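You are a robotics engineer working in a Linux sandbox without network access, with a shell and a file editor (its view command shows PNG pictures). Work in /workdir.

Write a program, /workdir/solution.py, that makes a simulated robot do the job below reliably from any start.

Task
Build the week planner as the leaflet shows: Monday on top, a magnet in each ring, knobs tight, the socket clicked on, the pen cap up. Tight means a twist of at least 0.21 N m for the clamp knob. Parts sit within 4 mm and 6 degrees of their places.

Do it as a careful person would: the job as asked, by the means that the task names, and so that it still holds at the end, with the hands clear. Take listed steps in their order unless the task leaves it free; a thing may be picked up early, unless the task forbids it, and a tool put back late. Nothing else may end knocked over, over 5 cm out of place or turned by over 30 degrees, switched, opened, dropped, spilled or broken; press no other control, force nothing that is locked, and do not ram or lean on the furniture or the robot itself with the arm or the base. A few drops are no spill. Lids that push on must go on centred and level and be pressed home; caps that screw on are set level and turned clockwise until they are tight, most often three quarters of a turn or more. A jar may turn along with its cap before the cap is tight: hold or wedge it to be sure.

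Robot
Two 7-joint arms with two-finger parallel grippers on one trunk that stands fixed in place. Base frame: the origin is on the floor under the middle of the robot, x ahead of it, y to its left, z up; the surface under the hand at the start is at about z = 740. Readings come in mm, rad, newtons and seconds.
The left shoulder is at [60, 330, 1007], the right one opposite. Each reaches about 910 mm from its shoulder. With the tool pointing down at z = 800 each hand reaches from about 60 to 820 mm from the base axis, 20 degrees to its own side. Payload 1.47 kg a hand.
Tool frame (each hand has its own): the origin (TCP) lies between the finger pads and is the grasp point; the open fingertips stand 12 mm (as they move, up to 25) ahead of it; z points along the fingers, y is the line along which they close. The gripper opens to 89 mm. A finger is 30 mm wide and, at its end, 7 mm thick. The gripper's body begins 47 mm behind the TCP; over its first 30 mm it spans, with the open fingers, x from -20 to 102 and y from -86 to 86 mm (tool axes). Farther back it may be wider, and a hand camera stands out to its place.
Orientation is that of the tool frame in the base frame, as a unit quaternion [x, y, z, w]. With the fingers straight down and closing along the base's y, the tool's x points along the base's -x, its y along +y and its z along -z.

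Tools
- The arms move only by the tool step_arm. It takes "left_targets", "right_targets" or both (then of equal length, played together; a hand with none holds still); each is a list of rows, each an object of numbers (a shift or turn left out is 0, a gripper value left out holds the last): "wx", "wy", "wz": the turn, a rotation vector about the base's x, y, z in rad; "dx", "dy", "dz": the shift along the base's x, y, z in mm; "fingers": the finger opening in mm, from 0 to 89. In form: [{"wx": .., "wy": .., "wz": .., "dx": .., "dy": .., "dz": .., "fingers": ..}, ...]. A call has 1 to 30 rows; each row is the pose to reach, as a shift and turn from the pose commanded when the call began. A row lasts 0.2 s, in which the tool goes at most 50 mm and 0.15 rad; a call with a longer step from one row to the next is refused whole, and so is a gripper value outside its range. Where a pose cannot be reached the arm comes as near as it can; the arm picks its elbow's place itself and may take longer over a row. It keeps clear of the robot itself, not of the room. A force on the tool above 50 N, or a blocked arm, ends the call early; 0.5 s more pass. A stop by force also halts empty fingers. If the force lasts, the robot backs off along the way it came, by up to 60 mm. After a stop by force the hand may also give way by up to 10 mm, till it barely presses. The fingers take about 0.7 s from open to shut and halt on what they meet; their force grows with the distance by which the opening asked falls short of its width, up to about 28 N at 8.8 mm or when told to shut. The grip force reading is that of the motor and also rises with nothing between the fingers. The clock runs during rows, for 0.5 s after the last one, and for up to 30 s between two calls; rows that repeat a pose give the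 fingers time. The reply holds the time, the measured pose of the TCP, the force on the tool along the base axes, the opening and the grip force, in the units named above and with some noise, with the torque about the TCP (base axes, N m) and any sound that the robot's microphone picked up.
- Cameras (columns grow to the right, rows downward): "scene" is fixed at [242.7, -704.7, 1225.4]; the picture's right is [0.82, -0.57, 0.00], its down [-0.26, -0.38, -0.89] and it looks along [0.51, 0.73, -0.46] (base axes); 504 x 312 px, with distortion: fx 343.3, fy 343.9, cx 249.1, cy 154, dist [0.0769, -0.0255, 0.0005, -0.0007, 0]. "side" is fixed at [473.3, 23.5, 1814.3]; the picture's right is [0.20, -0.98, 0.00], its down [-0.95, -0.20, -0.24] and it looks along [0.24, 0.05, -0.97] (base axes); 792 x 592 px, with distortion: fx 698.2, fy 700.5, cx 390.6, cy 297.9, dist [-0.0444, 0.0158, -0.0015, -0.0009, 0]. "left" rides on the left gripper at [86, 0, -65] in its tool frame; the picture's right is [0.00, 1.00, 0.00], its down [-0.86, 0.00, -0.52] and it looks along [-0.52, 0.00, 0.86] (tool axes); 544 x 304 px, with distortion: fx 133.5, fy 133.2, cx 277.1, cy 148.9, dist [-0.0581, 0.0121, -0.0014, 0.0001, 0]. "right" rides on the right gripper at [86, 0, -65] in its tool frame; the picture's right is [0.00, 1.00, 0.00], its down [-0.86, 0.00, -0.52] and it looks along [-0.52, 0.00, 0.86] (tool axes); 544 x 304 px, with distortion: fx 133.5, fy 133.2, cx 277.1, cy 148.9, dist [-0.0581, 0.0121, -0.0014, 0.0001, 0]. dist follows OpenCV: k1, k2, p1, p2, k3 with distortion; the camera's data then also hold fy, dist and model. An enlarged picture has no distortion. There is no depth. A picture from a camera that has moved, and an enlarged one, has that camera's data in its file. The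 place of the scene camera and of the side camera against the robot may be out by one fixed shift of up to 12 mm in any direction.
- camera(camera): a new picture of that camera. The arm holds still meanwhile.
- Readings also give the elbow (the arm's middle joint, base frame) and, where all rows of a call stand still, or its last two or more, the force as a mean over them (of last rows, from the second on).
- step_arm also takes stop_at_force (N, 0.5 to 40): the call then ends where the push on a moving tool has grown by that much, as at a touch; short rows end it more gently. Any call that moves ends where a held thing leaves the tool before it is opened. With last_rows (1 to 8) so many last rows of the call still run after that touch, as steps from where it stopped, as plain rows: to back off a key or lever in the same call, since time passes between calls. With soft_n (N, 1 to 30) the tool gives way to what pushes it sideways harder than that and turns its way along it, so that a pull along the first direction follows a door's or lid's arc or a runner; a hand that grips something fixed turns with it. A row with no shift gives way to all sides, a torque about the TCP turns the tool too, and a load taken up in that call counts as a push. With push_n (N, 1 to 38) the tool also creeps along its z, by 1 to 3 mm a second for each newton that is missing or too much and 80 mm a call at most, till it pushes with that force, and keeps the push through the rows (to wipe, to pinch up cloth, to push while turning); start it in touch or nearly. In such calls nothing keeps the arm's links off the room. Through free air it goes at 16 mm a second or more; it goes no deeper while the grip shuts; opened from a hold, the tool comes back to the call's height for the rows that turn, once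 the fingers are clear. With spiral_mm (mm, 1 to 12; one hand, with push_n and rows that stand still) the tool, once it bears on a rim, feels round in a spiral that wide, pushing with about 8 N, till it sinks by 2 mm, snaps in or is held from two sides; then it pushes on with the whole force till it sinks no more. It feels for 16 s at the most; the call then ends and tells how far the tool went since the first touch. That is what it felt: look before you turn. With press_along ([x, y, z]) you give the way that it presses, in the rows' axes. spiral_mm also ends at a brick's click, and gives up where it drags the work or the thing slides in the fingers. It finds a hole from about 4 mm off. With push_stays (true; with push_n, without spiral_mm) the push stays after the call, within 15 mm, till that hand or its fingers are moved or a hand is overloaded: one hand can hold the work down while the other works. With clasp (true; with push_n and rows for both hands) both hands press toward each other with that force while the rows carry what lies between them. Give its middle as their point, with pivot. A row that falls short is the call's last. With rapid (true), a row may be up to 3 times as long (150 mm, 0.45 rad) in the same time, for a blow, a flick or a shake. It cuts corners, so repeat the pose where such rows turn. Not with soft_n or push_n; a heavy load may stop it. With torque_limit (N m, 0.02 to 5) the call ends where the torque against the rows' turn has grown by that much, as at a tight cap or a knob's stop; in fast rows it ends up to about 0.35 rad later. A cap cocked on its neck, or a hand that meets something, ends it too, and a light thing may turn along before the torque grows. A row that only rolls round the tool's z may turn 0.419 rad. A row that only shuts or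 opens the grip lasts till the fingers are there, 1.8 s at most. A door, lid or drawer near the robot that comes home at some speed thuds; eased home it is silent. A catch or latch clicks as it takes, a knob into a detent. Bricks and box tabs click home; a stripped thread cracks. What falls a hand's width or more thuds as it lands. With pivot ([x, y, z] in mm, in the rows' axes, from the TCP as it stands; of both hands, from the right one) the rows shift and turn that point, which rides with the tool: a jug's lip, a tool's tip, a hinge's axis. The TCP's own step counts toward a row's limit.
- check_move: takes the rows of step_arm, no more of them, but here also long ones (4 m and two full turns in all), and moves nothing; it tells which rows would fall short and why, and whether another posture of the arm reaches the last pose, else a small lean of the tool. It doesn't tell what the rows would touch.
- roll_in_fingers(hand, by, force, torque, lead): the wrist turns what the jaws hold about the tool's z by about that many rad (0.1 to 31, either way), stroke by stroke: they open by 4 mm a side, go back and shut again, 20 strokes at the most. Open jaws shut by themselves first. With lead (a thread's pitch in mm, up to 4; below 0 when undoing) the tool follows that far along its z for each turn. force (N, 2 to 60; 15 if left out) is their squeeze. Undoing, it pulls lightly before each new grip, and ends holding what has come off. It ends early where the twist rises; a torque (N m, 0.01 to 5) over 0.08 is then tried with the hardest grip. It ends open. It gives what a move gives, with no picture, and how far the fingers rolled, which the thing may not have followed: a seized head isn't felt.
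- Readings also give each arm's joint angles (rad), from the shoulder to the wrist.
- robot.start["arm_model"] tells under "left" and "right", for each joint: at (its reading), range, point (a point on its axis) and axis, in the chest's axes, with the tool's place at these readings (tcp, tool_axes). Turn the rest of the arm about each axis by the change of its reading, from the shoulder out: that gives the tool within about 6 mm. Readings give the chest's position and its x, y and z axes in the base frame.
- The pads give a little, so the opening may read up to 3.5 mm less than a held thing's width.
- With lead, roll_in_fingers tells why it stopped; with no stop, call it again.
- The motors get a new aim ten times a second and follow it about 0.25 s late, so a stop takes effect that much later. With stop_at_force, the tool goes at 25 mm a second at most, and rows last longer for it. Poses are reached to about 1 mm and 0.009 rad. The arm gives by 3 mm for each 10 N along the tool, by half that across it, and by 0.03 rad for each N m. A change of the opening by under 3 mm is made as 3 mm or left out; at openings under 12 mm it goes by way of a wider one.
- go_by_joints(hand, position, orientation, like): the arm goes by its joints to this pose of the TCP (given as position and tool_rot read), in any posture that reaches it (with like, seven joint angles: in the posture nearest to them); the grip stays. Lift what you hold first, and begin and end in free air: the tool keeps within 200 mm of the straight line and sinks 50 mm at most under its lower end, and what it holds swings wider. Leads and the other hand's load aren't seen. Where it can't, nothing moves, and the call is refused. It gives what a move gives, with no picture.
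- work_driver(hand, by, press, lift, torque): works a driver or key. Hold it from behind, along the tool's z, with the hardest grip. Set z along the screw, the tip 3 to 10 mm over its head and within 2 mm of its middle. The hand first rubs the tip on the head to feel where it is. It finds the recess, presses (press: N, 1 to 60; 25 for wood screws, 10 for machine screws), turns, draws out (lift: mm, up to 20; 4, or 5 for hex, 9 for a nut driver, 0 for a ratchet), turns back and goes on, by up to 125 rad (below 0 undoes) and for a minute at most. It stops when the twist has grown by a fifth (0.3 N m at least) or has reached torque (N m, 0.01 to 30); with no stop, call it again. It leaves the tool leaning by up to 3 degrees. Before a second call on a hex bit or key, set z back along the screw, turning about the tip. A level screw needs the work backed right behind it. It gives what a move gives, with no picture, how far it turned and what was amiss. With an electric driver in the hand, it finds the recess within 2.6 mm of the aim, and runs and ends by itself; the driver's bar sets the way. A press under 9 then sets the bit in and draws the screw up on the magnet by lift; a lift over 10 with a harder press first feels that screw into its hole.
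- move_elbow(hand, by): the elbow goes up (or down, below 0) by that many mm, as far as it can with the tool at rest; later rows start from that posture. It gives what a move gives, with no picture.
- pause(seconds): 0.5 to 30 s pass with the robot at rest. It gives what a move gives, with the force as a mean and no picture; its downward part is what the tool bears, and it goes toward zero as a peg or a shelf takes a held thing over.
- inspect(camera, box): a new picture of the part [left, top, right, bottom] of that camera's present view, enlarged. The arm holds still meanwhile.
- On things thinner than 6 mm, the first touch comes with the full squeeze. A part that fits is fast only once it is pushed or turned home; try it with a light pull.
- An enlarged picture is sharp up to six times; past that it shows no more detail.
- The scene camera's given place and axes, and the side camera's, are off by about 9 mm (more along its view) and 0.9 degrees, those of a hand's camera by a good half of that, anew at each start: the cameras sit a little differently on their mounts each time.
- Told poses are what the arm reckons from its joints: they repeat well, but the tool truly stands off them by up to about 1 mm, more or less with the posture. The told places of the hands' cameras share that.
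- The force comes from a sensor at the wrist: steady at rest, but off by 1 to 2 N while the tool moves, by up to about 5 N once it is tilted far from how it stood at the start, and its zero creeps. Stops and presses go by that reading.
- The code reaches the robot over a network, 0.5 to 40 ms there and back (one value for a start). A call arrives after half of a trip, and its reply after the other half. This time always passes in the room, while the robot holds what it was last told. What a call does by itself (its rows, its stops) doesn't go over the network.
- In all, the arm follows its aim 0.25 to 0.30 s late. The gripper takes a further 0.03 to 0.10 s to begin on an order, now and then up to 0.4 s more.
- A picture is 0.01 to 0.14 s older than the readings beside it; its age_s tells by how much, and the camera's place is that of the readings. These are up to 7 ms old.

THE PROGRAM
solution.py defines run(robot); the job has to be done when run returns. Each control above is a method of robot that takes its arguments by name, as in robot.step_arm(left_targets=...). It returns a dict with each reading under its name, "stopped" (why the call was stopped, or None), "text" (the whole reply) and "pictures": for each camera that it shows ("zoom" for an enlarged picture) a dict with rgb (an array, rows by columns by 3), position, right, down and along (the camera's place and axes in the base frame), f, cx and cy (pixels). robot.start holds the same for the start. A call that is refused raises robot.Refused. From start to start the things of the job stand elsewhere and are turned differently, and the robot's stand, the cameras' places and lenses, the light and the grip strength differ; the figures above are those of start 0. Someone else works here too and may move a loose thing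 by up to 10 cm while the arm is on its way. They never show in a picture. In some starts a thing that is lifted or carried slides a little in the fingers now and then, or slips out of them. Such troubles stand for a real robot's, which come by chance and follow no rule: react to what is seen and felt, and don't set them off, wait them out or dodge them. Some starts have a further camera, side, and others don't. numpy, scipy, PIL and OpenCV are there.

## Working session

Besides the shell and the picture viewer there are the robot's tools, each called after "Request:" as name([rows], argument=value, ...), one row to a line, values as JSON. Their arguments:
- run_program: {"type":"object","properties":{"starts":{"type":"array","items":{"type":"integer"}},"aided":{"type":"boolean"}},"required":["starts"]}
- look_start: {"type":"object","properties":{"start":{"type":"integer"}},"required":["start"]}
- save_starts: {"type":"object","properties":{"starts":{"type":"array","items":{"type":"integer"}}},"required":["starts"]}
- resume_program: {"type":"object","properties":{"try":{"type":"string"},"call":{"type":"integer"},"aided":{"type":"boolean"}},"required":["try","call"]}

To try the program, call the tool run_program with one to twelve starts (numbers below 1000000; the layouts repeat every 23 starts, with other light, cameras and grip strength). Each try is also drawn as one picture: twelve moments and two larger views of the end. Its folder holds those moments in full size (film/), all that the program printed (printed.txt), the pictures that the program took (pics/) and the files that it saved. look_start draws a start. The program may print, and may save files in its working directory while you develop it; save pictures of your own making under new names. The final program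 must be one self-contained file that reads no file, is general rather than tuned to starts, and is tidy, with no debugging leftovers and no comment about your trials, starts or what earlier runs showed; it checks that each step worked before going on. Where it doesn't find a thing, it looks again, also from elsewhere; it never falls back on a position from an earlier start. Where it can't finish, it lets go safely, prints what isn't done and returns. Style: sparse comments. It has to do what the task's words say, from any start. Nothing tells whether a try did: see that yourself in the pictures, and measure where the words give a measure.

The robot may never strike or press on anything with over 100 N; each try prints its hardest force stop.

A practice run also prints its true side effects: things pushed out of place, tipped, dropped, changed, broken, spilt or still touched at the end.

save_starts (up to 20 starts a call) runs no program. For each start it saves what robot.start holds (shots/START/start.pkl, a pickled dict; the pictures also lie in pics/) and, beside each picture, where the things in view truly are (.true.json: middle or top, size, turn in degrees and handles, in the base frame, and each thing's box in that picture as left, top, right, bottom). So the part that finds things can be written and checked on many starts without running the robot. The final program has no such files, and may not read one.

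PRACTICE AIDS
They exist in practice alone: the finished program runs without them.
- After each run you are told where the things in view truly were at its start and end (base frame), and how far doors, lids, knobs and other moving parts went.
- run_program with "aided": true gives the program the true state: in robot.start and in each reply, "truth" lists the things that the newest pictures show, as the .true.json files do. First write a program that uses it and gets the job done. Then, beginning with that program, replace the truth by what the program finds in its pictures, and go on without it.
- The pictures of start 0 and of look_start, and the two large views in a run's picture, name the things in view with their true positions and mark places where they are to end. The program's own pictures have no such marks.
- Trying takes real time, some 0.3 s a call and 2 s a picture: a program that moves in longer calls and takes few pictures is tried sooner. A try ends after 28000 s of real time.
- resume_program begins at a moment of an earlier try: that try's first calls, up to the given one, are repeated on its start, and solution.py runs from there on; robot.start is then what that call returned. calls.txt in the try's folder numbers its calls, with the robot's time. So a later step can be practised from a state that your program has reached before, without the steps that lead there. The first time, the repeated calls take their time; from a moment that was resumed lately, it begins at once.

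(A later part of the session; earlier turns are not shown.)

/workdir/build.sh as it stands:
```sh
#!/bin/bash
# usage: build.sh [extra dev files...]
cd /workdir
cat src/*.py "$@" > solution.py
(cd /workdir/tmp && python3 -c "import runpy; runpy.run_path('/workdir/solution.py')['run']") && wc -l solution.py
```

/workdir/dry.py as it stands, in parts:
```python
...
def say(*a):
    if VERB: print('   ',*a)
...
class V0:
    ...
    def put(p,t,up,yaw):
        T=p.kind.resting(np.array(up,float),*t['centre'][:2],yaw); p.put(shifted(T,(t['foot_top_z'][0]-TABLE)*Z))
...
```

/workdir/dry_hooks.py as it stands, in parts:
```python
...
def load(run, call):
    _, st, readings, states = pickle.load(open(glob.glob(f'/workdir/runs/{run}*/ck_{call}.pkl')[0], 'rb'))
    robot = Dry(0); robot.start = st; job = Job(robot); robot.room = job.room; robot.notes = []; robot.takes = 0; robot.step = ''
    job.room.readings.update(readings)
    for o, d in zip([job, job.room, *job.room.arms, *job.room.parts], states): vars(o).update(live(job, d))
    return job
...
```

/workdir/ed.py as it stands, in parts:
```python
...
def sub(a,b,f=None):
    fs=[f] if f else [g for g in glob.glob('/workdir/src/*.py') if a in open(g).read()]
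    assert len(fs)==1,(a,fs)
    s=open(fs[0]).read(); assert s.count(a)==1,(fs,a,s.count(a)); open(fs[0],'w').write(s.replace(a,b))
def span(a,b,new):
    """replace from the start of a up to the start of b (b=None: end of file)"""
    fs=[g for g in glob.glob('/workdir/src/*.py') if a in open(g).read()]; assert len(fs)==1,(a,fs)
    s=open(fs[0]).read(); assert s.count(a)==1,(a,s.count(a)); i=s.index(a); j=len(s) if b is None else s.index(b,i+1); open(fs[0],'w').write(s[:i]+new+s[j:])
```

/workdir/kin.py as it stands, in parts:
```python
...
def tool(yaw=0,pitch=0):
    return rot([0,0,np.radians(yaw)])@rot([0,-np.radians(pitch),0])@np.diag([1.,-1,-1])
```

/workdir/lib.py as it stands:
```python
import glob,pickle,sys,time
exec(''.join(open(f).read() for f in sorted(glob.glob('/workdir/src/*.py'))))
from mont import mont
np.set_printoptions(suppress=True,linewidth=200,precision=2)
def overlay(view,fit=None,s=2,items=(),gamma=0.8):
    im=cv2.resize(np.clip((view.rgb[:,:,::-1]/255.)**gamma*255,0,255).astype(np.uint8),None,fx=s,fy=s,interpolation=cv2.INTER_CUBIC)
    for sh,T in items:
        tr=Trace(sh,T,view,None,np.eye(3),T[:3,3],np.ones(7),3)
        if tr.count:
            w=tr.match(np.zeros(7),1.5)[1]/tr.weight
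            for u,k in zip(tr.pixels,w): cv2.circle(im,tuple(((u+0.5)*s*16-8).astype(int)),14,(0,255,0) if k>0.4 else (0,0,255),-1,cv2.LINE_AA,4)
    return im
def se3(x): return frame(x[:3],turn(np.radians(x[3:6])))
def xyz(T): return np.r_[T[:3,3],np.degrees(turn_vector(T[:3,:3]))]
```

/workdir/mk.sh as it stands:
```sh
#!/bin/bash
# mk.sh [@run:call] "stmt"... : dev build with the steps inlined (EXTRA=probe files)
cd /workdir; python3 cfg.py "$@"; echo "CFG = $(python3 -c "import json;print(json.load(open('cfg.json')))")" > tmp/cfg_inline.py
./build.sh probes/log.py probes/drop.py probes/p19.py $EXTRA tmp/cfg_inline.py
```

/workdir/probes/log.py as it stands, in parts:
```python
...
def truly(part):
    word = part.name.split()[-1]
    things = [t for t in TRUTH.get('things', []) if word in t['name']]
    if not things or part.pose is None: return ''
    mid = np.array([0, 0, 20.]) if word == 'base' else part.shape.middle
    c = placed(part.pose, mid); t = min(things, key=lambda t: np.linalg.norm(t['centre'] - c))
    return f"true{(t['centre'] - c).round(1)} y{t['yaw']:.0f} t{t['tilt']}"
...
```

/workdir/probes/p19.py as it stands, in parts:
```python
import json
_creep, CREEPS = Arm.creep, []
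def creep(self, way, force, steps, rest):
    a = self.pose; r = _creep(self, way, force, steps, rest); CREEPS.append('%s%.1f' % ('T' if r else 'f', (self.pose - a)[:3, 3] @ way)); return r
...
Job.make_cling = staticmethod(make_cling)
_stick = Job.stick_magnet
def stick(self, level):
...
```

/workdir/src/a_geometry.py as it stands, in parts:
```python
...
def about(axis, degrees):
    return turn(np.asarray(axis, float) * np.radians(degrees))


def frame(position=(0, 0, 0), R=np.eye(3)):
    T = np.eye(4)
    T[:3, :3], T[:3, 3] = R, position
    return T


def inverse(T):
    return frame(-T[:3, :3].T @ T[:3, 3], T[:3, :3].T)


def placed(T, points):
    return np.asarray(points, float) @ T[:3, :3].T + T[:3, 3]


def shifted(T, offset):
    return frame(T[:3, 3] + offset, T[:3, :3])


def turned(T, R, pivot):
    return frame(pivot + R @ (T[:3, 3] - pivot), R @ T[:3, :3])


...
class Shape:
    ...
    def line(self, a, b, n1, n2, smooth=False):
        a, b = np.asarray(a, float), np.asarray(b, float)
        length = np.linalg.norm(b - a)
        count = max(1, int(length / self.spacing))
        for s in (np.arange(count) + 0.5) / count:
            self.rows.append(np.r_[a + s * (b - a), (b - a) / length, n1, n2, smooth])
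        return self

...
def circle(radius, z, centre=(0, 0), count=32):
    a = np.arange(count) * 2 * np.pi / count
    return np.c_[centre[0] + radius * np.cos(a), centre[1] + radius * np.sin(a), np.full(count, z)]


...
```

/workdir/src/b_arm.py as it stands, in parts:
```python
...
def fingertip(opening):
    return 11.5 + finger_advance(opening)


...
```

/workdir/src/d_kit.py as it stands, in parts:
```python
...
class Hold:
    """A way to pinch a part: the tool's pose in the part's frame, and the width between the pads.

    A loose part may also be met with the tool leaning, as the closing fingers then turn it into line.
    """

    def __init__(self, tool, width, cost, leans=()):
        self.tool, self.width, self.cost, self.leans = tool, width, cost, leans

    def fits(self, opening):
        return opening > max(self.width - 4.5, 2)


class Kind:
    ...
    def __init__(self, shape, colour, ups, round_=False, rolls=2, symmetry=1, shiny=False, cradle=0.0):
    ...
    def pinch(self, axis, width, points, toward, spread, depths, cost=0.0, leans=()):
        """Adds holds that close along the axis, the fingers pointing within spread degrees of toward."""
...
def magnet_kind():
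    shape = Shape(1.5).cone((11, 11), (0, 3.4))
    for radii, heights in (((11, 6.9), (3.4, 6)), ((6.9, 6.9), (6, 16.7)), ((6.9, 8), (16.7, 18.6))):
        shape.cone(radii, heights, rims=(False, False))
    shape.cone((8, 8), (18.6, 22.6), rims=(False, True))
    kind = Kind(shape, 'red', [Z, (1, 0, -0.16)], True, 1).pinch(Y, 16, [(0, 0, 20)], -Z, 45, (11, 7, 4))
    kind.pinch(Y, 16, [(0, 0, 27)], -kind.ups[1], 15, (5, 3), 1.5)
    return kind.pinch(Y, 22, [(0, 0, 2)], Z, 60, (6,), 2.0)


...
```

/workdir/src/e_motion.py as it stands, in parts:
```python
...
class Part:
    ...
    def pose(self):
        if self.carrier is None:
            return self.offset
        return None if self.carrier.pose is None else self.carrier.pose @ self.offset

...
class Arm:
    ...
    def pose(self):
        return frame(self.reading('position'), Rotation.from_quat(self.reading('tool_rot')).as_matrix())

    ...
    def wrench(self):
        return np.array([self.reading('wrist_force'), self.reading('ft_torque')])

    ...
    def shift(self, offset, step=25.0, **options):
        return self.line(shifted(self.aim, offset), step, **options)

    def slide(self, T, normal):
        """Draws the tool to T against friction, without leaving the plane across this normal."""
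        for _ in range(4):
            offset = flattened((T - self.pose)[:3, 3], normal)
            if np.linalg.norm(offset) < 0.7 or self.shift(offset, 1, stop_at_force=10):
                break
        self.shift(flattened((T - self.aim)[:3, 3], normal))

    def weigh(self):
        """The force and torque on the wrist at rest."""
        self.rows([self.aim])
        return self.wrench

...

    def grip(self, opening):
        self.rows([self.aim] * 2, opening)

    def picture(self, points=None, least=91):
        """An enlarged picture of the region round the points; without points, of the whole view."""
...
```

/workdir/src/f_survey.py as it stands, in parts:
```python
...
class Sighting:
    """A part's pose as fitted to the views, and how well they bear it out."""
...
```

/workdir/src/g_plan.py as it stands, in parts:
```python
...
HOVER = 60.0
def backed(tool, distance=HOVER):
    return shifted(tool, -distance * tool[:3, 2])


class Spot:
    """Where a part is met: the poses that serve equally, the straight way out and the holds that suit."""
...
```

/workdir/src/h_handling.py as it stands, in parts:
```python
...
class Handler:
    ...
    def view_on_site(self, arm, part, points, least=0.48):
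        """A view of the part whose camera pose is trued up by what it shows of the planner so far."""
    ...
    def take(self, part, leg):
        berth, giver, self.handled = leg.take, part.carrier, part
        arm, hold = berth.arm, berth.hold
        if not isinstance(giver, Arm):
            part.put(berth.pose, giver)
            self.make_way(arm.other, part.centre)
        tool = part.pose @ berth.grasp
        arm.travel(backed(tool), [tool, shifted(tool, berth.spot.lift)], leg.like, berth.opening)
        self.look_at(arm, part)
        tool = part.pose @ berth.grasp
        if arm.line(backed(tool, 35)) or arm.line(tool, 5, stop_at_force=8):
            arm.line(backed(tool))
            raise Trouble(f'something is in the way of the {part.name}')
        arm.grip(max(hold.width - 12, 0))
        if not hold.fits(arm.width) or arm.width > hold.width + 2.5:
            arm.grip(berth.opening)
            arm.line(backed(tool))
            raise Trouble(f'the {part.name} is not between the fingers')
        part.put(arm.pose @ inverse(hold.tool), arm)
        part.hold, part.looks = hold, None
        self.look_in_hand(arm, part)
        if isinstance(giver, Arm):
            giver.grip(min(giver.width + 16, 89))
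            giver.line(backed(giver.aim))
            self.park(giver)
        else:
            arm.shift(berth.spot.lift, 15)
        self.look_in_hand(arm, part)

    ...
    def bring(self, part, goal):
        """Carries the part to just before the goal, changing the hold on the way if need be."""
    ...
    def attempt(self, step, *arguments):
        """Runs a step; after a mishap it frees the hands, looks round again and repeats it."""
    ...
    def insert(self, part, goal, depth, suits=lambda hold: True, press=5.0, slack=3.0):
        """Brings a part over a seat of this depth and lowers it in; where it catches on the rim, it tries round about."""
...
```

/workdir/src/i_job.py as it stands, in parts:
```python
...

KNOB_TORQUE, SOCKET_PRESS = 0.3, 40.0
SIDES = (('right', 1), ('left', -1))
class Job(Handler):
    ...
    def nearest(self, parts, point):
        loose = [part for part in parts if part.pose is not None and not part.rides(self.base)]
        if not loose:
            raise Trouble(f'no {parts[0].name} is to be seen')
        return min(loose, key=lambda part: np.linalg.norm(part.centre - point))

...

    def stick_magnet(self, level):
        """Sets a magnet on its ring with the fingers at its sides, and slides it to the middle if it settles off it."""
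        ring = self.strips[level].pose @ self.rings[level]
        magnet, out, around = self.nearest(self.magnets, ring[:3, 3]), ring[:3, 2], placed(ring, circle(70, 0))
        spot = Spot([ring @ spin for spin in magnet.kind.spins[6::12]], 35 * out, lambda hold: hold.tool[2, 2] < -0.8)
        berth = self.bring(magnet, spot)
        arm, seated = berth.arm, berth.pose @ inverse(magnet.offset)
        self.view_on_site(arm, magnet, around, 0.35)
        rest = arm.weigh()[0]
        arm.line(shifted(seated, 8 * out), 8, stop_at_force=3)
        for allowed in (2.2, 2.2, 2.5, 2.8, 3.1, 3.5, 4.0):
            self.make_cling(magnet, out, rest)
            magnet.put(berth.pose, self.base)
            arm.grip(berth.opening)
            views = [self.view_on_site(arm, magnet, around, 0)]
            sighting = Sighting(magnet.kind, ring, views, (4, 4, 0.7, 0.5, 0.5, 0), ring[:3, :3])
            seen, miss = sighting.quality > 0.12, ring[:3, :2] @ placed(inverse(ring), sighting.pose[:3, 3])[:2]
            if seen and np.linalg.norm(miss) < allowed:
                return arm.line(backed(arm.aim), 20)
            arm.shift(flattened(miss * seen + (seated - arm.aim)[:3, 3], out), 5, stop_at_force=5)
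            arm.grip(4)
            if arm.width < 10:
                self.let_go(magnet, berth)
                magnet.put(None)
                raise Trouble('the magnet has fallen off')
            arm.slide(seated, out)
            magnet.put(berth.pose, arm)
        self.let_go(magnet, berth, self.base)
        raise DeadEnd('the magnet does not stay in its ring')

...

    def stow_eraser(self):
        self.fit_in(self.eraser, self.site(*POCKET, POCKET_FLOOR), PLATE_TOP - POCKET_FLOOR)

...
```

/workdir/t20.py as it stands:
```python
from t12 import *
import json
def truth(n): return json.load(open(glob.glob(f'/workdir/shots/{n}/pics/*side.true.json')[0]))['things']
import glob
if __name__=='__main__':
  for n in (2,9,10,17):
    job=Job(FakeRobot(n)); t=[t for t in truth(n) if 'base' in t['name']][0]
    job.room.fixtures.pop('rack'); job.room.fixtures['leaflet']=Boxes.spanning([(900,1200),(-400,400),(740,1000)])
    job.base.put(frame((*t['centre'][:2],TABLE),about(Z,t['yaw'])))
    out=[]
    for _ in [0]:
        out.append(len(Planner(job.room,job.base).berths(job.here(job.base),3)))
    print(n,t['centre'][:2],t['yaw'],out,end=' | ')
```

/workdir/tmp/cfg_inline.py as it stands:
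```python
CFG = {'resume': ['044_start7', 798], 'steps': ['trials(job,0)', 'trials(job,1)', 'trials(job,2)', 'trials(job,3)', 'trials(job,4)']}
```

```bash
cd /workdir && sed -n 1,14p runs/048*/dev.txt | cut -c1-220; sed -n '830,846p' runs/048*/calls.txt | tr '\n' ';'; grep -n "passed its limit" runs/046_start1/dev.txt | cut -c1-120; cat dry_hooks.py | cut -c1-200
```

```text
[798] TAKE magnet left c5.5 h[ 9.  0. 35.] o36 [522  44 775] z[ 0.48  0.13 -0.87] x[-0.8 -0.2 -0.5] -> [605 -14 804] z[ 0.87  0.   -0.5 ] x[0.5 0.  0.9]
[802]   see magnet [0] q 0.63 s 0.63 n 167 mm 0.30 d [ 1.97 -0.42  0.5 ] [-0.02 -0.04 -0.06]
[817] TRIAL seat lean -0.50 w 19.5 2.3:1.0 2.0:1.8 1.9:1.8 1.6:4.2 shut 3.4:5.9 w 14.7
[818]   see magnet [1] q 0.21 s 0.21 n 99 mm 0.30 d [ 0.94 -0.18  0.63] [-0.03 -0.04 -0.02]
[820]   see magnet [2] q 0.28 s 0.28 n 105 mm 0.30 d [ 0.27 -0.07 -0.01] [-0.01 -0.08 -0.02]
[820]   see magnet [2] q 0.29 s 0.29 n 105 mm 0.30 d [ 0.61  0.01 -0.02] [ 0.15 -0.65 -0.02]
[820]   held 14.7 true[ 0.2 -0.7 -0.3] y-88 t0
[828]   see magnet [3] q 0.30 s 0.30 n 106 mm 0.30 d [ 0.    0.22 -0.19] [0.03 0.06 0.05]
[828]   see magnet [3] q 0.29 s 0.29 n 105 mm 0.30 d [ 0.06  0.18 -0.58] [0.02 0.34 0.03]
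[837]   ~ step_arm stopped in row 1 (left hand): the force on the tool passed its limit at 50 N (the readings are from after the stop); the commanded pose is now the measured one
[845] TRIAL level 0 4.3:-0.1 4.4:-0.1 3.4:-0.1 2.1:2.4 no 7.4:-0.1
[860] TRIAL   press 3.2:0.1 true[ 0.4  0.7 -0.6] y90 t88 | w20.7 3.2:-0.4 true[-7.8  1.4 -7.1] y95 t117 | w22.5 3.2:-0.4 true[-17.8   4.4 -28.1] y88 t180 | w26.4 3.1:-0.4 true[-17.8   4.4 -28.1] y88 t180 | w36.3 3.2:-0.3
[861] TAKE magnet left c4.5 h[ 0.  0. 33.] o36 [530  94 774] z[-0.  0. -1.] x[0.7 0.7 0. ] -> [607  57 825] z[ 1.  0. -0.] x[0. 0. 1.]
[866]   see magnet [9] q 0.53 s 0.53 n 158 mm 0.30 d [ 1.   -0.68 -0.41] [-0.06  0.07 -0.1 ]
830 1341.4 s step_arm;831 1342.2 s step_arm;832 1343.0 s step_arm;833 1343.7 s step_arm;834 1344.5 s step_arm;835 1345.3 s step_arm;836 1346.0 s step_arm;837 1347.2 s step_arm;838 1348.0 s step_arm;839 1348.8 s step_arm;840 1349.5 s step_arm;841 1350.3 s step_arm;842 1351.1 s step_arm;843 1351.9 s step_arm;844 1352.6 s step_arm;845 1353.4 s step_arm;846 1354.2 s step_arm;305:[988]   ~ step_arm stopped in row 1 (left hand): the force on the tool passed its limit at 50 N (the readings are fr
306:[1010]   ~ step_arm stopped in row 1 (left hand): the force on the tool passed its limit at 52 N (the readings are f
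307:[1011]   ~ step_arm stopped in row 1 (left hand): the force on the tool passed its limit at 50 N (the readings are f
311:[1032]   ~ step_arm stopped in row 5 (left hand): the force on the tool passed its limit at 50 N (the readings are f
def find_rings(self):
    arm, faces = self.room.left, [placed(strip.pose, strip.kind.inner[:20]) for strip in self.strips]
    self.make_way(arm.other, self.base.centre)
    self.watch(arm, np.vstack(faces), self.base.pose[:3, 1], self.strips)
    for l,(s,x) in enumerate(zip(self.strips,(34,-36,70,0,34))): self.rings[l]=frame((x,-3,15),about(X,90))
Job.find_rings=find_rings
class Sighting0:
    def __init__(s, kind, pose, *a, **k): s.pose, s.quality = pose, 1
import lib; lib.Sighting=Sighting0
def live(job, v):
    if isinstance(v, tuple) and len(v) == 2 and isinstance(v[0], str) and v[0][0] == '@':
        return job.room.parts[v[1]] if v[0] == '@part' else getattr(job.room, v[1]) if v[0] == '@arm' else Hold(**v[1]) if v[0] == '@hold' else Boxes(**v[1])
    if isinstance(v, dict): return {k: live(job, x) for k, x in v.items()}
    if isinstance(v, list): return [live(job, x) for x in v]
    return v
def load(run, call):
    _, st, readings, states = pickle.load(open(glob.glob(f'/workdir/runs/{run}*/ck_{call}.pkl')[0], 'rb'))
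    robot = Dry(0); robot.start = st; job = Job(robot); robot.room = job.room; robot.notes = []; robot.takes = 0; robot.step = ''
    job.room.readings.update(readings)
    for o, d in zip([job, job.room, *job.room.arms, *job.room.parts], states): vars(o).update(live(job, d))
    return job
def fixt(job):
    for k in ('rack', 'leaflet'):
        b = job.room.fixtures[k]; print(k, b.centres[0].round(), b.halves[0].round(), round(heading(b.axes[0][:, 0])))

_drag=Handler.drag
def drag(s,part):
    a=part.centre; t=time.time(); r=_drag(s,part); print('  drag',r,a.round(),part.centre.round(),'%.1fs'%(time.time()-t)); return r
Handler.drag=drag

Job.make_cling=staticmethod(lambda m,out,rest: m.carrier.shift(-8*out))
Handler.view_of=lambda s,arm,*a: V0(arm)

_glide=Arm.glide; GL=[]
def glide(s,path,T):
    c=s.room.robot.calls; at=s.chain.forward(np.vstack([joint_line(a,b) for a,b in zip(path,path[1:])]))[0][:,:3,3]; L=np.r_[0,np.cumsum(np.linalg.norm(np.diff(at,axis=0),axis=1))]
    hops=[]; h=s.hop
    def hop(q,T): hops.append(round(gap(s.pose,T)[0])); return h(q,T)
    s.hop=hop
    try: r=_glide(s,path,T)
    finally: del s.hop
    say('  glide',s.load[0].name,'RRT' if isinstance(path,list) else '%.1fs'%LT.pop(),'len %.0f/%.0f'%(L[-1],np.linalg.norm(at[0]-at[-1])),'z',np.interp(np.linspace(0,L[-1],6),L,at[:,2]-TABLE).round()
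Arm.glide=glide

_low=Arm.low_route; LT=[]
def low(s,g):
    t=time.time(); r=_low(s,g); LT.append(time.time()-t)
    if r is None: say('    no low route'); s.room.robot.notes.append('nolow:'+s.room.robot.step)
    return r
Arm.low_route=low
```

```bash
cd /workdir && cat ed.py && sed -n 10,24p src/d_kit.py && python3 - <<'E'
from ed import *
sub('src/d_kit.py', """    A loose part may also be met with the tool leaning, as the closing fingers then turn it into line.
""", """    A loose part may also be met with the tool leaning, as the closing fingers then turn it into line.
    In a seated hold the fingertips bear on the part's foot.
""")
sub('src/d_kit.py', "self.tool, self.width, self.cost, self.leans = tool, width, cost, leans", "self.tool, self.width, self.cost, self.leans, self.seated = tool, width, cost, leans, seated")
import re
s=open('src/d_kit.py').read()
s=re.sub(r"def __init__\(self, tool, width, cost, leans(=\(\))?\):", "def __init__(self, tool, width, cost, leans=(), seated=False):", s)
open('src/d_kit.py','w').write(s)
sub('src/d_kit.py', """    kind.pinch(Y, 16, [(0, 0, 27)], -kind.ups[1], 15, (5, 3), 1.5)
""", """    for (lean, aside), roll in itertools.product(((0, 0), (10, 2.7), (15, -5)), (0, 180)):
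        tips = frame((aside, 0, 6.4 - 0.2 * aside), about(Y, 180 + lean) @ about(Z, roll))
        kind.holds.append(Hold(tips @ frame(-fingertip(16) * Z), 16, 0.3, seated=True))
    kind.pinch(Y, 16, [(0, 0, 27)], -kind.ups[1], 15, (5, 3), 1.5)
""")
sub('src/h_handling.py', """        arm.grip(max(hold.width - 12, 0))
        if not hold.fits""", """        if hold.seated:
            arm.grip(hold.width + 3.5)
            arm.creep(-part.pose[:3, 2], 1.5, 8)
        arm.grip(max(hold.width - 12, 0))
        if not hold.fits""")
E
grep -n "def __init__(self, tool" src/d_kit.py; grep -n "creep\|\.slide(" src/*.py | cut -c1-140
```

```text
import glob
def sub(a,b,f=None):
    fs=[f] if f else [g for g in glob.glob('/workdir/src/*.py') if a in open(g).read()]
    assert len(fs)==1,(a,fs)
    s=open(fs[0]).read(); assert s.count(a)==1,(fs,a,s.count(a)); open(fs[0],'w').write(s.replace(a,b))
def span(a,b,new):
    """replace from the start of a up to the start of b (b=None: end of file)"""
    fs=[g for g in glob.glob('/workdir/src/*.py') if a in open(g).read()]; assert len(fs)==1,(a,fs)
    s=open(fs[0]).read(); assert s.count(a)==1,(a,s.count(a)); i=s.index(a); j=len(s) if b is None else s.index(b,i+1); open(fs[0],'w').write(s[:i]+new+s[j:])


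class Hold:
    """A way to pinch a part: the tool's pose in the part's frame, and the width between the pads.

    A loose part may also be met with the tool leaning, as the closing fingers then turn it into line.
    """

    def __init__(self, tool, width, cost, leans=()):
        self.tool, self.width, self.cost, self.leans = tool, width, cost, leans

    def fits(self, opening):
        return opening > max(self.width - 4.5, 2)


18:    def __init__(self, tool, width, cost, leans=()):
src/e_motion.py:306:    def creep(self, way, force, steps, rest):
src/i_job.py:175:            arm.slide(seated, out)
src/i_job.py:185:            arm.creep(-out, 1.2, 20, rest)
src/i_job.py:187:            if arm.creep(out, 1.2, 6, rest):
src/i_job.py:188:                return arm.creep(-out, 0, 8, rest)Traceback (most recent call last):
  File "<stdin>", line 2, in <module>
  File "/workdir/ed.py", line 5, in sub
    s=open(fs[0]).read(); assert s.count(a)==1,(fs,a,s.count(a)); open(fs[0],'w').write(s.replace(a,b))
      ~~~~^^^^^^^
FileNotFoundError: [Errno 2] No such file or directory: "    A loose part may also be met with the tool leaning, as the closing fingers then turn it into line.\n    In a seated hold the fingertips bear on the part's foot.\n"
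```

```bash
cd /workdir && python3 - <<'E'
from ed import *
sub("""    A loose part may also be met with the tool leaning, as the closing fingers then turn it into line.
""", """    A loose part may also be met with the tool leaning, as the closing fingers then turn it into line.
    In a seated hold the fingertips bear on the part's foot.
""")
sub("self.tool, self.width, self.cost, self.leans = tool, width, cost, leans", "self.tool, self.width, self.cost, self.leans, self.seated = tool, width, cost, leans, seated")
sub("def __init__(self, tool, width, cost, leans=()):", "def __init__(self, tool, width, cost, leans=(), seated=False):")
sub("""    kind.pinch(Y, 16, [(0, 0, 27)], -kind.ups[1], 15, (5, 3), 1.5)
""", """    for (lean, aside, height), roll in itertools.product(((0, 0, 6.6), (10, 2.7, 6.5), (15, -5, 8.4)), (0, 180)):
        tips = frame((aside, 0, height), about(Y, 180 + lean) @ about(Z, roll))
        kind.holds.append(Hold(tips @ frame(-fingertip(16) * Z), 16, 0.3 + lean / 50, seated=True))
    kind.pinch(Y, 16, [(0, 0, 27)], -kind.ups[1], 15, (5, 3), 1.5)
""")
sub("""        arm.grip(max(hold.width - 12, 0))
        if not hold.fits""", """        if hold.seated:
            arm.grip(hold.width + 3.5)
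            arm.creep(-part.pose[:3, 2], 1.5, 8)
        arm.grip(max(hold.width - 12, 0))
        if not hold.fits""")
span("    def slide(self, T, normal):", "    def weigh(self):", "")
span("    def creep(self, way, force, steps, rest):", "    def grip(self, opening):", '''    def creep(self, way, force, steps):
        """Takes small steps along the way till they meet this force; tells whether they did."""
        rest = self.weigh()[0]
        for _ in range(steps):
            self.shift(0.8 * way)
            if (rest - self.wrench[0]) @ way > force:
                return True
        return False

''')
span("    def stick_magnet(self, level):", "    def stow_eraser(self):", '''    def stick_magnet(self, level):
        """Presses a magnet on its ring; the fingertips bear on its foot, so that it cannot sag as they part."""
        ring = self.strips[level].pose @ self.rings[level]
        magnet, out, around = self.nearest(self.magnets, ring[:3, 3]), ring[:3, 2], placed(ring, circle(70, 0))
        spot = Spot([ring @ spin for spin in magnet.kind.spins[6::12]], 35 * out, lambda hold: hold.seated)
        berth = self.bring(magnet, spot)
        arm = berth.arm
        self.view_on_site(arm, magnet, around, 0.35)
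        arm.line(shifted(berth.pose @ inverse(magnet.offset), 8 * out), 8, stop_at_force=3)
        arm.creep(-out, MAGNET_PRESS, 19)
        magnet.put(berth.pose, self.base)
        for opening in (18.5, 23, berth.opening):
            arm.grip(opening)
        views = [self.view_on_site(arm, magnet, around, 0)]
        sighting = Sighting(magnet.kind, ring, views, (4, 4, 0.7, 0.5, 0.5, 0), ring[:3, :3])
        arm.line(backed(arm.aim), 20)

''')
sub("KNOB_TORQUE, SOCKET_PRESS = 0.3, 40.0", "KNOB_TORQUE, MAGNET_PRESS, SOCKET_PRESS = 0.3, 3.0, 40.0")
s=open('probes/p19.py').read()
i=s.index('_creep, CREEPS'); j=s.index('_stick = ')
s=s[:i]+'''_creep = Arm.creep
def creep(self, way, force, steps):
    a, f = self.pose, self.wrench[0]; r = _creep(self, way, force, steps); CREEP[:] = ['%s%.1f:%.1f' % ('T' if r else 'f', (self.pose - a)[:3, 3] @ way, (f - self.wrench[0]) @ way)]; say('  creep', *CREEP); return r
Arm.creep, CREEP = creep, []
'''+s[j:]
open('probes/p19.py','w').write(s)
s=open('dry_hooks.py').read()
s=s.replace("Job.make_cling=staticmethod(lambda m,out,rest: m.carrier.shift(-8*out))","Arm.creep=lambda s,way,f,n: s.shift((8 if n>10 else 0.01)*way) or True")
open('dry_hooks.py','w').write(s)
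E
cat > tmp/t26.py <<'E'
import sys; sys.argv.append('v'); sys.path.insert(0,'/workdir')
import dry
from dry import *
import dry as D
_say=D.say
D.say=lambda *a: print(*[str(x).split(' o')[0]+' '+str(x).split('->')[-1] if '->' in str(x) else x for x in a]) if a[0]=='TAKE' else None
for run,call in (('044_start7',798),('046_start10',806),('046_start1',726)):
    job=load(run+'/.'[:0],call) if run!='046_start1' else load('046_start1',726)
    print(run, job.base.pose[:2,3].round())
    for l in range(5):
        try: job.stick_magnet(l)
        except Trouble as e: print('FAIL',l,e)
    print(set(job.room.robot.notes))
E
python3 tmp/t26.py 2>&1 | tail -32 | cut -c1-150
```

```text
044_start7 [623.  20.]
TAKE magnet left c6.5 h[ 7.  0. 31.]  [610 -14 802] z[ 0.98  0.   -0.17] x[0.2 0.  1. ]
TAKE magnet left c4.9 h[-0.  0. 31.]  [609  57 825] z[ 1.  0. -0.] x[0. 0. 1.]
TAKE magnet right c5.1 h[-0.  0. 31.]  [609 -50 855] z[ 1.  0. -0.] x[0. 0. 1.]
TAKE magnet right c5.2 h[-0.  0. 31.]  [609  22 885] z[ 1.  0. -0.] x[-0. -0. -1.]
TAKE magnet left c5.4 h[ 1.  0. 32.]  [608 -14 916] z[ 0.97  0.   -0.26] x[-0.3 -0.  -1. ]
set()
046_start10 [624.  11.]
TAKE magnet left c6.3 h[ 7.  0. 31.]  [610 -24 802] z[ 0.98 -0.   -0.17] x[ 0.2 -0.   1. ]
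TAKE magnet left c4.8 h[-0.  0. 31.]  [610  48 825] z[ 1. -0.  0.] x[-0. -0.  1.]
TAKE magnet right c5.4 h[-0.  0. 31.]  [610 -60 855] z[ 1. -0.  0.] x[ 0.  0. -1.]
TAKE magnet left c5.1 h[-0.  0. 31.]  [610  12 885] z[ 1. -0.  0.] x[ 0.  0. -1.]
TAKE magnet left c5.5 h[-0.  0. 31.]  [610 -25 915] z[ 1. -0.  0.] x[ 0.  0. -1.]
set()
046_start1 [633.  20.]
TAKE magnet left c6.4 h[ 7.  0. 31.]  [619 -14 802] z[ 0.98 -0.   -0.17] x[ 0.2 -0.   1. ]
TAKE magnet left c5.1 h[-0.  0. 31.]  [619  57 825] z[ 1. -0. -0.] x[0. 0. 1.]
TAKE magnet left c4.7 h[-0.  0. 31.]  [618 -51 855] z[ 1. -0. -0.] x[0. 0. 1.]
TAKE magnet left c5.0 h[-0.  0. 31.]  [619  21 885] z[ 1. -0. -0.] x[-0. -0. -1.]
TAKE magnet left c5.1 h[-0.  0. 31.]  [619 -15 915] z[ 1. -0. -0.] x[-0. -0. -1.]
set()
```

```bash
cd /workdir && cat > probes/p21.py <<'E'
def trials(job, level, plan):
    job.attempt(job.stick_magnet, level)
    ring = job.strips[level].pose @ job.rings[level]; out = ring[:3, 2]
    magnet = min(job.magnets, key=lambda m: np.linalg.norm(m.centre - ring[:3, 3]))
    arm = min(job.room.arms, key=lambda a: np.linalg.norm(a.pose[:3, 3] - ring[:3, 3]))
    home = backed(arm.aim, -HOVER); rest = arm.weigh()
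    def st(): return '%.1f:%.1f' % ((arm.pose - home)[:3, 3] @ out, (arm.wrench - rest)[0] @ out)
    def tr(): arm.picture(placed(ring, circle(30, 0))); return truly(magnet)
    for how, force, opening in plan:
        arm.line(shifted(home, 1.5 * out), 10); arm.grip(19.5); arm.creep(-out, 1.2, 8); arm.grip(4)
        if arm.width < 10: say('TRIAL lost'); break
        a, rec = arm.aim, []
        if how == 'pull':
            for _ in range(10):
                arm.shift(1.0 * out); f = (arm.wrench - rest)[0] @ out; rec.append(f)
                if min(rec) < -1.5 and f > -0.7: break
            rec = ['%.1f' % min(rec), len(rec)]
        else:
            for k in range(1, 7):
                if how == 'twist': arm.line(turned(a, about(out, 2.0 * k), ring[:3, 3]))
                if how == 'peel': arm.line(turned(a, about(Z, 2.0 * k), ring[:3, 3] + 11 * Y))
                if how == 'down': arm.line(shifted(a, -1.2 * k * Z))
                f, t = arm.wrench - rest; rec.append('%.1f/%.2f' % (np.linalg.norm(f), np.linalg.norm(t)))
                if np.linalg.norm(t) > 0.6 or np.linalg.norm(f) > 20: break
            arm.line(a, 2); rec.append('CLINGS' if arm.creep(out, 1.5, 8) else 'free')
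        arm.line(shifted(home, 4 * out), 2)
        arm.creep(-out, force, 19); p = st(); t0 = tr()
        arm.grip(opening); w, q = arm.width, st(); arm.grip(36)
        say('TRIAL', level, how, *rec, '|', force, opening, '|', p, t0, 'w%.1f' % w, q, tr())
        arm.line(shifted(arm.aim, 2 * out))
    arm.grip(36); arm.line(backed(home), 20); say('TRIAL base', tr(), truly(job.base))
E
EXTRA=probes/p21.py ./mk.sh @044_start7:798 "trials(job,1,[('pull',3,18.5),('pull',3,17),('pull',1.5,18.5),('pull',3,36)]*4)" "trials(job,0,[('pull',3,18.5)]*8)" "trials(job,2,[('down',3,18.5),('twist',3,18.5),('peel',3,18.5)])" "trials(job,3,[])" "trials(job,4,[('down',3,18.5)]*3)"
```

```text
2433 solution.py
```

Request:
resume_program(try="044_start7", call=798, aided=true)

```text
start 7: the program ran to its end; ended at 2059 s after 851 calls; force stops 0; side effects: none; picture: runs/049_start7/film.png
truly, at the start (base frame, mm): planner base middle [699.0, 53.0, 760.0], turned -115.0 degrees; grooved post middle [714.0, -154.0, 751.0], turned -82.0 degrees; grooved post middle [696.0, -228.0, 751.0], turned -89.0 degrees; head rail middle [666.0, -284.0, 750.0], turned 4.0 degrees; day strip middle [729.0, 360.0, 759.0], turned -90.0 degrees; pin magnet middle [559.0, 146.0, 751.0], turned -70.0 degrees; day strip middle [553.0, 373.0, 755.0], turned -90.0 degrees; pin magnet middle [531.0, 94.0, 751.0], turned -107.0 degrees; day strip middle [787.0, 340.0, 743.0], turned -91.0 degrees; pin magnet middle [531.0, 46.0, 751.0], turned -88.0 degrees; day strip middle [573.0, 353.0, 743.0], turned -90.0 degrees; pin magnet middle [555.0, -9.0, 751.0], turned -87.0 degrees; day strip middle [671.0, 333.0, 759.0], turned -105.0 degrees; pin magnet middle [535.0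, -97.0, 751.0], turned -76.0 degrees; planner pen middle [825.0, 320.0, 751.0], turned -180.0 degrees; mini eraser middle [879.0, -278.0, 753.0], turned -8.0 degrees
truly, at the end (base frame, mm): planner base middle [623.0, 26.0, 760.0], turned -89.0 degrees; grooved post middle [642.0, 141.0, 856.0], turned -89.0 degrees; grooved post middle [644.0, -89.0, 856.0], turned 91.0 degrees; head rail middle [642.0, 27.0, 944.0], turned 91.0 degrees; day strip middle [643.0, 26.0, 795.0], turned -89.0 degrees; pin magnet middle [628.0, -14.0, 911.0], turned -89.0 degrees; day strip middle [643.0, 27.0, 825.0], turned -89.0 degrees; pin magnet middle [624.0, 21.0, 872.0], turned -81.0 degrees; day strip middle [643.0, 26.0, 855.0], turned -89.0 degrees; pin magnet middle [628.0, 57.0, 800.0], turned -89.0 degrees; day strip middle [643.0, 26.0, 885.0], turned -89.0 degrees; pin magnet middle [629.0, -50.0, 848.0], turned -89.0 degrees; day strip middle [642.0, 28.0, 915.0], turned -89.0 degrees; pin magnet middle [613.0, -9.0, 767.0], turned 49.0 degrees; planner pen middle [825.0, 320.0, 751.0], turned -180.0 degrees; mini eraser middle [879.0, -278.0, 753.0], turned -8.0 degrees
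```

```bash
cd /workdir && grep "TRIAL\|TROUBLE\|CRASH\|heard\|MAGNET\|limit" runs/049*/dev.txt | ./sq | cut -c1-200
```

```text
[842] MAGNET [-11.9 -0.5 0] tilt 90 yaw 90
[869] TRIAL 1 pull -5.0 8 | 3 18.5 | 1.5:5.1 true[0.3 0.3 -0.9] y-90 t90 w18.9 1.5:0.3 true[-0.7 0.3 -2.9] y-89 t90
[898] TRIAL 1 pull -6.9 10 | 3 17 | 2.5:3.3 true[-0.7 -0.7 -1.9] y-90 t90 w14.7 2.3:3.1 true[-0.7 -0.7 -1.9] y-90 t90
[922] TRIAL 1 pull -4.7 8 | 1.5 18.5 | 2.9:2.1 true[-0.7 -0.7 -1.9] y-91 t89 w20.4 1.2:-0.3 true[-1.7 0.3 -2.9] y-89 t90
[944] TRIAL 1 pull -4.0 7 | 3 36 | 2.8:3.5 true[-0.7 -0.7 -3.9] y-90 t89 w35.7 1.6:0.4 true[-0.7 0.3 -6.9] y-89 t90
[970] TRIAL 1 pull -0.3 10 | 3 18.5 | 2.7:4.2 true[-0.7 0.3 -6.9] y-90 t89 w18.9 2.0:0.5 true[-0.7 -0.7 -6.9] y-90 t90
[998] TRIAL 1 pull 0.4 10 | 3 17 | 2.0:4.8 true[0.3 -0.7 -7.9] y-91 t88 w16.8 2.0:0.5 true[-0.7 -0.7 -9.9] y-91 t89
[1025] TRIAL 1 pull -6.8 10 | 1.5 18.5 | 3.3:3.1 true[-0.7 0.3 -9.9] y-90 t89 w18.9 2.4:0.8 true[-1.7 0.3 -12.9] y-90 t90
[1050] TRIAL 1 pull -4.2 8 | 3 36 | 3.0:5.9 true[-0.7 -0.7 -11.9] y-90 t89 w36.0 3.1:0.6 true[-1.7 0.3 -13.9] y-90 t90
[1076] TRIAL 1 pull -0.8 10 | 3 18.5 | 3.1:4.3 true[-0.7 -0.7 -13.9] y-89 t91 w18.9 1.6:0.5 true[-0.7 -0.7 -15.9] y-90 t90
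[1083] TRIAL lost
[1086] TRIAL base true[-0.7 -0.7 -24.9] y-90 t90 true[-1 5 0] y-90 t0
[1126] MAGNET [-13.1 -7.5 -6.1] tilt 104 yaw 79
[1159] TRIAL 0 pull -0.9 10 | 3 18.5 | -0.0:4.7 true[-1.8 -0.6 -5.1] y86 t95 w18.9 0.1:0.1 true[-2.8 -0.6 -6.1] y75 t104
[1192] TRIAL 0 pull -0.6 10 | 3 18.5 | -0.5:4.4 true[-1.8 -0.6 -5.1] y85 t95 w18.9 -0.5:-0.0 true[-2.8 0.4 -6.1] y76 t102
[1225] TRIAL 0 pull -0.7 10 | 3 18.5 | -0.2:3.8 true[-1.8 -0.6 -4.1] y88 t92 w18.9 -1.4:-0.0 true[-1.8 -0.6 -4.1] y89 t92
[1264] TRIAL 0 pull -0.3 10 | 3 18.5 | -3.6:3.0 true[1.2 0.4 -2.1] y88 t92 w18.9 -4.9:-0.0 true[1.2 0.4 -4.1] y91 t89
[1300] TRIAL 0 pull -7.4 7 | 3 18.5 | -1.9:3.6 true[-0.8 -0.6 -4.1] y91 t89 w21.6 -4.3:0.8 true[-16.8 5.4 -28.1] y49 t180
[1313] TRIAL lost
[1316] TRIAL base true[-16.8 5.4 -28.1] y49 t180 true[-1 6 0] y-90 t0
[1361] MAGNET [-11.1 -6.5 -2.2] tilt 90 yaw 90
[1390] TRIAL 2 down 6.7/0.04 7.2/0.07 6.7/0.10 8.4/0.10 10.1/0.15 11.8/0.17 CLINGS | 3 18.5 | 1.2:3.3 true[1.1 0.2 -2.2] y-90 t89 w18.0 0.2:2.4 true[0.1 0.2 -5.2] y-90 t90
[1419] TRIAL 2 twist 6.1/0.18 6.9/0.16 7.6/0.19 5.7/0.16 5.7/0.12 5.6/0.15 CLINGS | 3 18.5 | 1.0:2.3 true[1.1 0.2 -4.2] y-90 t89 w18.0 0.3:0.1 true[1.1 0.2 -4.2] y-90 t89
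[1449] TRIAL 2 peel 3.8/0.35 5.6/0.08 5.9/0.09 7.6/0.09 6.4/0.08 6.1/0.11 CLINGS | 3 18.5 | 0.7:3.5 true[1.1 0.2 -4.2] y-90 t89 w18.9 -0.5:0.4 true[0.1 0.2 -7.2] y-90 t90
[1453] TRIAL base true[0.1 0.2 -7.2] y-90 t90 true[-1 6 0] y-90 t0
[1502] MAGNET [-15 -6.5 -13] tilt 126 yaw 99
[1506] TRIAL base true[-3.8 -0.8 -13] y-81 t126 true[-1 6 0] y-90 t0
[1551] MAGNET [-12.1 -5.5 -1.1] tilt 91 yaw 91
[1581] TRIAL 4 down 5.5/0.03 5.9/0.04 6.4/0.08 6.6/0.13 6.1/0.19 6.8/0.14 CLINGS | 3 18.5 | 0.5:4.1 true[3.2 0.1 -1.1] y-90 t89 w20.7 -0.9:0.7 true[0.2 0.1 -4.1] y-89 t91
[1613] TRIAL 4 down 6.4/0.10 7.1/0.09 9.3/0.14 9.9/0.17 11.2/0.20 12.5/0.24 CLINGS | 3 18.5 | 0.6:4.2 true[3.2 0.1 -4.1] y-90 t89 w16.5 0.5:3.5 true[-0.8 0.1 -4.1] y-89 t91
[1645] TRIAL 4 down 4.9/0.07 5.8/0.08 7.6/0.08 9.5/0.13 10.9/0.18 11.9/0.24 CLINGS | 3 18.5 | 0.3:4.2 true[3.2 0.1 -4.1] y-90 t89 w21.6 -0.6:0.4 true[-0.8 0.1 -4.1] y-89 t90
[1649] TRIAL base true[-0.8 0.1 -4.1] y-89 t90 true[0 6 0] y-89 t0
```

```bash
cd /workdir && cp -r src bak/src_09
python3 - <<'E'
from ed import *
sub("""    In a seated hold the fingertips bear on the part's foot.
""", "")
sub("self.tool, self.width, self.cost, self.leans, self.seated = tool, width, cost, leans, seated", "self.tool, self.width, self.cost, self.leans = tool, width, cost, leans")
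sub("def __init__(self, tool, width, cost, leans=(), seated=False):", "def __init__(self, tool, width, cost, leans=()):")
span("    for (lean, aside, height), roll in", "    kind.pinch(Y, 16, [(0, 0, 27)]", """    kind.pinch(Y, 16, [(4.7, 0, 20)], about(Y, 10) @ -Z, 0, (11.5,), 0.1)
""")
sub("""        if hold.seated:
            arm.grip(hold.width + 3.5)
            arm.creep(-part.pose[:3, 2], 1.5, 8)
""", "")
sub("lambda hold: hold.seated", "lambda hold: hold.tool[2, 2] < -0.95")
E
cat > probes/p21.py <<'E'
def trials(job, level, plan):
    ring = job.strips[level].pose @ job.rings[level]
    magnet, out, along = job.nearest(job.magnets, ring[:3, 3]), ring[:3, 2], ring[:3, 0]
    spot = Spot([ring @ spin for spin in magnet.kind.spins[6::12]], 35 * out, lambda hold: hold.tool[2, 2] < -0.95)
    berth = job.bring(magnet, spot)
    arm, seated = berth.arm, berth.pose @ inverse(magnet.offset)
    rest = arm.weigh()
    def F(): return (arm.wrench - rest)[0] @ out
    def st(): return '%.1f:%.1f' % ((arm.pose - seated)[:3, 3] @ out, F())
    def lat(): return round((arm.pose - seated)[:3, 3] @ along, 1)
    def pull():
        for _ in range(9):
            arm.shift(0.8 * out)
            if F() < -1.5: return 'CLING', st()
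        return 'no', st()
    def touch():
        rec = []
        for _ in range(20):
            arm.shift(-0.8 * out); rec.append(st())
            if F() > 1.2: break
        return rec
    def off():
        arm.creep(-out, 2.5, 10); arm.shift(8 * out, 30); return 'off', st()
    arm.line(shifted(seated, 7 * out), 8, stop_at_force=3)
    rec = touch(); r = pull(); say('TRIAL', level, 'first', *rec, *r); sign = -np.sign(job.rings[level][0, 3] + 0.1)
    for how in plan:
        o = off() if r[0] == 'CLING' else ()
        if how == 'A':
            arm.line(shifted(seated, 45 * out), 10); arm.line(shifted(seated, 7 * out), 10)
            rec = touch()[-7:]
        else:
            rec = touch()[-1:] + [lat()]; arm.shift(0.5 * out)
            s = arm.shift(sign * 38 * along, 1.3, stop_at_force=3); sign = -sign
            rec += [bool(s), lat(), st()]
        r = pull(); say('TRIAL', level, how, *o, '|', *rec, *r)
        if arm.width < 10: say('TRIAL lost'); break
    arm.creep(-out, 1.5, 14); magnet.put(berth.pose, job.base); arm.grip(36); arm.line(backed(arm.aim), 20)
    arm.picture(); say('TRIAL base', truly(job.base), truly(magnet))
E
EXTRA=probes/p21.py ./mk.sh @044_start7:798 "trials(job,4,'AAAAAABBBB')" "trials(job,0,'AAAAAAAABBBB')"
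```

```text
2434 solution.py
```

Request:
resume_program(try="044_start7", call=798, aided=true)

```text
start 7: the program ran to its end; ended at 1792 s after 517 calls; force stops 0; side effects: none; picture: runs/050_start7/film.png
truly, at the start (base frame, mm): planner base middle [699.0, 53.0, 760.0], turned -115.0 degrees; grooved post middle [714.0, -154.0, 751.0], turned -82.0 degrees; grooved post middle [696.0, -228.0, 751.0], turned -89.0 degrees; head rail middle [666.0, -284.0, 750.0], turned 4.0 degrees; day strip middle [729.0, 360.0, 759.0], turned -90.0 degrees; pin magnet middle [559.0, 146.0, 751.0], turned -70.0 degrees; day strip middle [553.0, 373.0, 755.0], turned -90.0 degrees; pin magnet middle [531.0, 94.0, 751.0], turned -107.0 degrees; day strip middle [787.0, 340.0, 743.0], turned -91.0 degrees; pin magnet middle [531.0, 46.0, 751.0], turned -88.0 degrees; day strip middle [573.0, 353.0, 743.0], turned -90.0 degrees; pin magnet middle [555.0, -9.0, 751.0], turned -87.0 degrees; day strip middle [671.0, 333.0, 759.0], turned -105.0 degrees; pin magnet middle [535.0, -97.0, 751.0], turned -76.0 degrees; planner pen middle [825.0, 320.0, 751.0], turned -180.0 degrees; mini eraser middle [879.0, -278.0, 753.0], turned -8.0 degrees
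truly, at the end (base frame, mm): planner base middle [617.0, 22.0, 760.0], turned -91.0 degrees; grooved post middle [639.0, 137.0, 856.0], turned -92.0 degrees; grooved post middle [634.0, -94.0, 856.0], turned 89.0 degrees; head rail middle [636.0, 22.0, 944.0], turned 89.0 degrees; day strip middle [637.0, 22.0, 795.0], turned -91.0 degrees; pin magnet middle [521.0, 220.0, 752.0], turned -85.0 degrees; day strip middle [637.0, 22.0, 825.0], turned -91.0 degrees; pin magnet middle [531.0, 94.0, 751.0], turned -107.0 degrees; day strip middle [637.0, 22.0, 855.0], turned -91.0 degrees; pin magnet middle [621.0, -14.0, 910.0], turned -91.0 degrees; day strip middle [636.0, 23.0, 885.0], turned -91.0 degrees; pin magnet middle [561.0, -179.0, 752.0], turned -72.0 degrees; day strip middle [636.0, 22.0, 915.0], turned -91.0 degrees; pin magnet middle [590.0, 4.0, 766.0], turned 70.0 degrees; planner pen middle [825.0, 320.0, 751.0], turned -180.0 degrees; mini eraser middle [879.0, -278.0, 753.0], turned -8.0 degrees
```

```bash
cd /workdir && grep "TRIAL\|TROUBLE\|CRASH\|heard\|MAGNET\|limit" runs/050*/dev.txt | ./sq | cut -c1-200
```

```text
[834] TRIAL 4 first 6.0:0.0 4.6:0.1 4.8:0.1 3.7:0.1 2.5:0.2 2.7:0.2 1.8:0.2 0.1:0.2 0.3:0.3 -0.6:0.1 -1.1:1.4 CLING 1.8:-2.3
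[860] TRIAL 4 A off 8.6:-0.0 | 2.2:0.2 1.2:-0.1 1.2:-0.0 0.1:0.1 -0.9:0.7 -1.2:0.6 -2.1:1.5 CLING 1.7:-2.9
[885] TRIAL 4 A off 9.5:0.0 | 1.8:-0.4 1.7:-0.4 1.0:0.3 -0.2:0.5 -0.3:0.4 -1.0:1.1 -1.8:1.5 CLING 2.0:-1.7
[913] TRIAL 4 A off 7.6:0.6 | 3.4:0.6 3.6:0.4 2.5:0.5 1.4:0.4 1.5:0.3 0.6:0.5 -0.5:1.5 no 6.5:0.3
[934] TRIAL 4 A | 3.9:0.5 3.0:0.7 3.1:0.7 1.6:0.5 0.6:0.7 0.2:0.5 -0.4:1.3 no 6.9:0.5
[955] TRIAL 4 A | 3.8:0.7 2.6:0.6 2.8:0.6 1.7:0.5 0.3:0.7 0.3:0.6 -0.1:1.4 no 6.9:0.6
[977] TRIAL 4 A | 3.7:0.5 2.7:0.4 1.9:0.3 0.5:0.7 0.4:0.4 -0.0:1.1 -1.0:1.8 no 5.8:0.3
[996] TRIAL 4 B | -0.5:1.5 -0.0 False -38.1 -0.1:0.9 no 7.0:0.2
[1017] TRIAL 4 B | -0.7:1.5 -38.5 False -0.9 -0.6:0.4 no 5.9:0.2
[1037] TRIAL 4 B | -0.0:1.2 -0.5 False -38.1 0.2:0.4 no 7.6:0.2
[1059] TRIAL 4 B | -1.4:1.7 -38.2 False -0.6 -1.3:1.0 no 5.6:0.2
[1074] TRIAL base true[0 1 0] y-90 t0 true[0.2 0.1 -5.1] y-90 t92
[1102] TRIAL 0 first 6.7:0.2 5.6:-0.1 4.8:-0.1 4.3:0.1 3.2:-0.1 1.8:0.0 1.7:1.0 1.4:2.5 CLING 1.6:-2.9
[1122] TRIAL 0 A off 9.8:-0.4 | 6.9:0.0 6.4:-0.3 4.7:-0.0 4.7:-0.1 4.4:2.0 no 10.0:-0.4
[1136] TRIAL 0 A | 6.8:-0.2 5.6:-0.2 5.1:1.3 no 11.9:-0.3
[1150] TRIAL 0 A | 6.2:-0.0 6.0:0.6 5.9:2.6 no 11.9:-0.5
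[1164] TRIAL 0 A | 6.8:-0.5 6.1:-0.2 5.8:1.5 no 11.4:-0.5
[1178] TRIAL 0 A | 6.2:-0.4 5.9:0.0 5.8:1.7 no 11.4:-0.3
[1192] TRIAL 0 A | 6.3:0.1 6.3:-0.0 5.9:2.4 no 11.6:-0.5
[1206] TRIAL 0 A | 6.3:-0.1 5.9:1.1 5.8:2.4 no 11.7:-0.5
[1220] TRIAL 0 A | 6.2:-0.4 6.3:-0.1 6.2:2.1 no 12.1:-0.4
[1239] TRIAL 0 B | 6.5:1.8 -0.1 False -38.4 5.8:0.2 no 13.2:-0.5
[1261] TRIAL 0 B | 5.5:1.9 -38.4 False -0.6 6.4:3.0 no 12.3:-0.5
[1281] TRIAL 0 B | 6.0:2.3 0.1 False -38.9 5.1:-0.2 no 12.3:-0.6
[1302] TRIAL 0 B | 5.7:2.0 -38.1 True -12.8 6.2:0.9 no 11.5:-0.5
[1315] TRIAL base true[-6 2 0] y-91 t0 true[-38.8 18.4 -29.1] y70 t100
```

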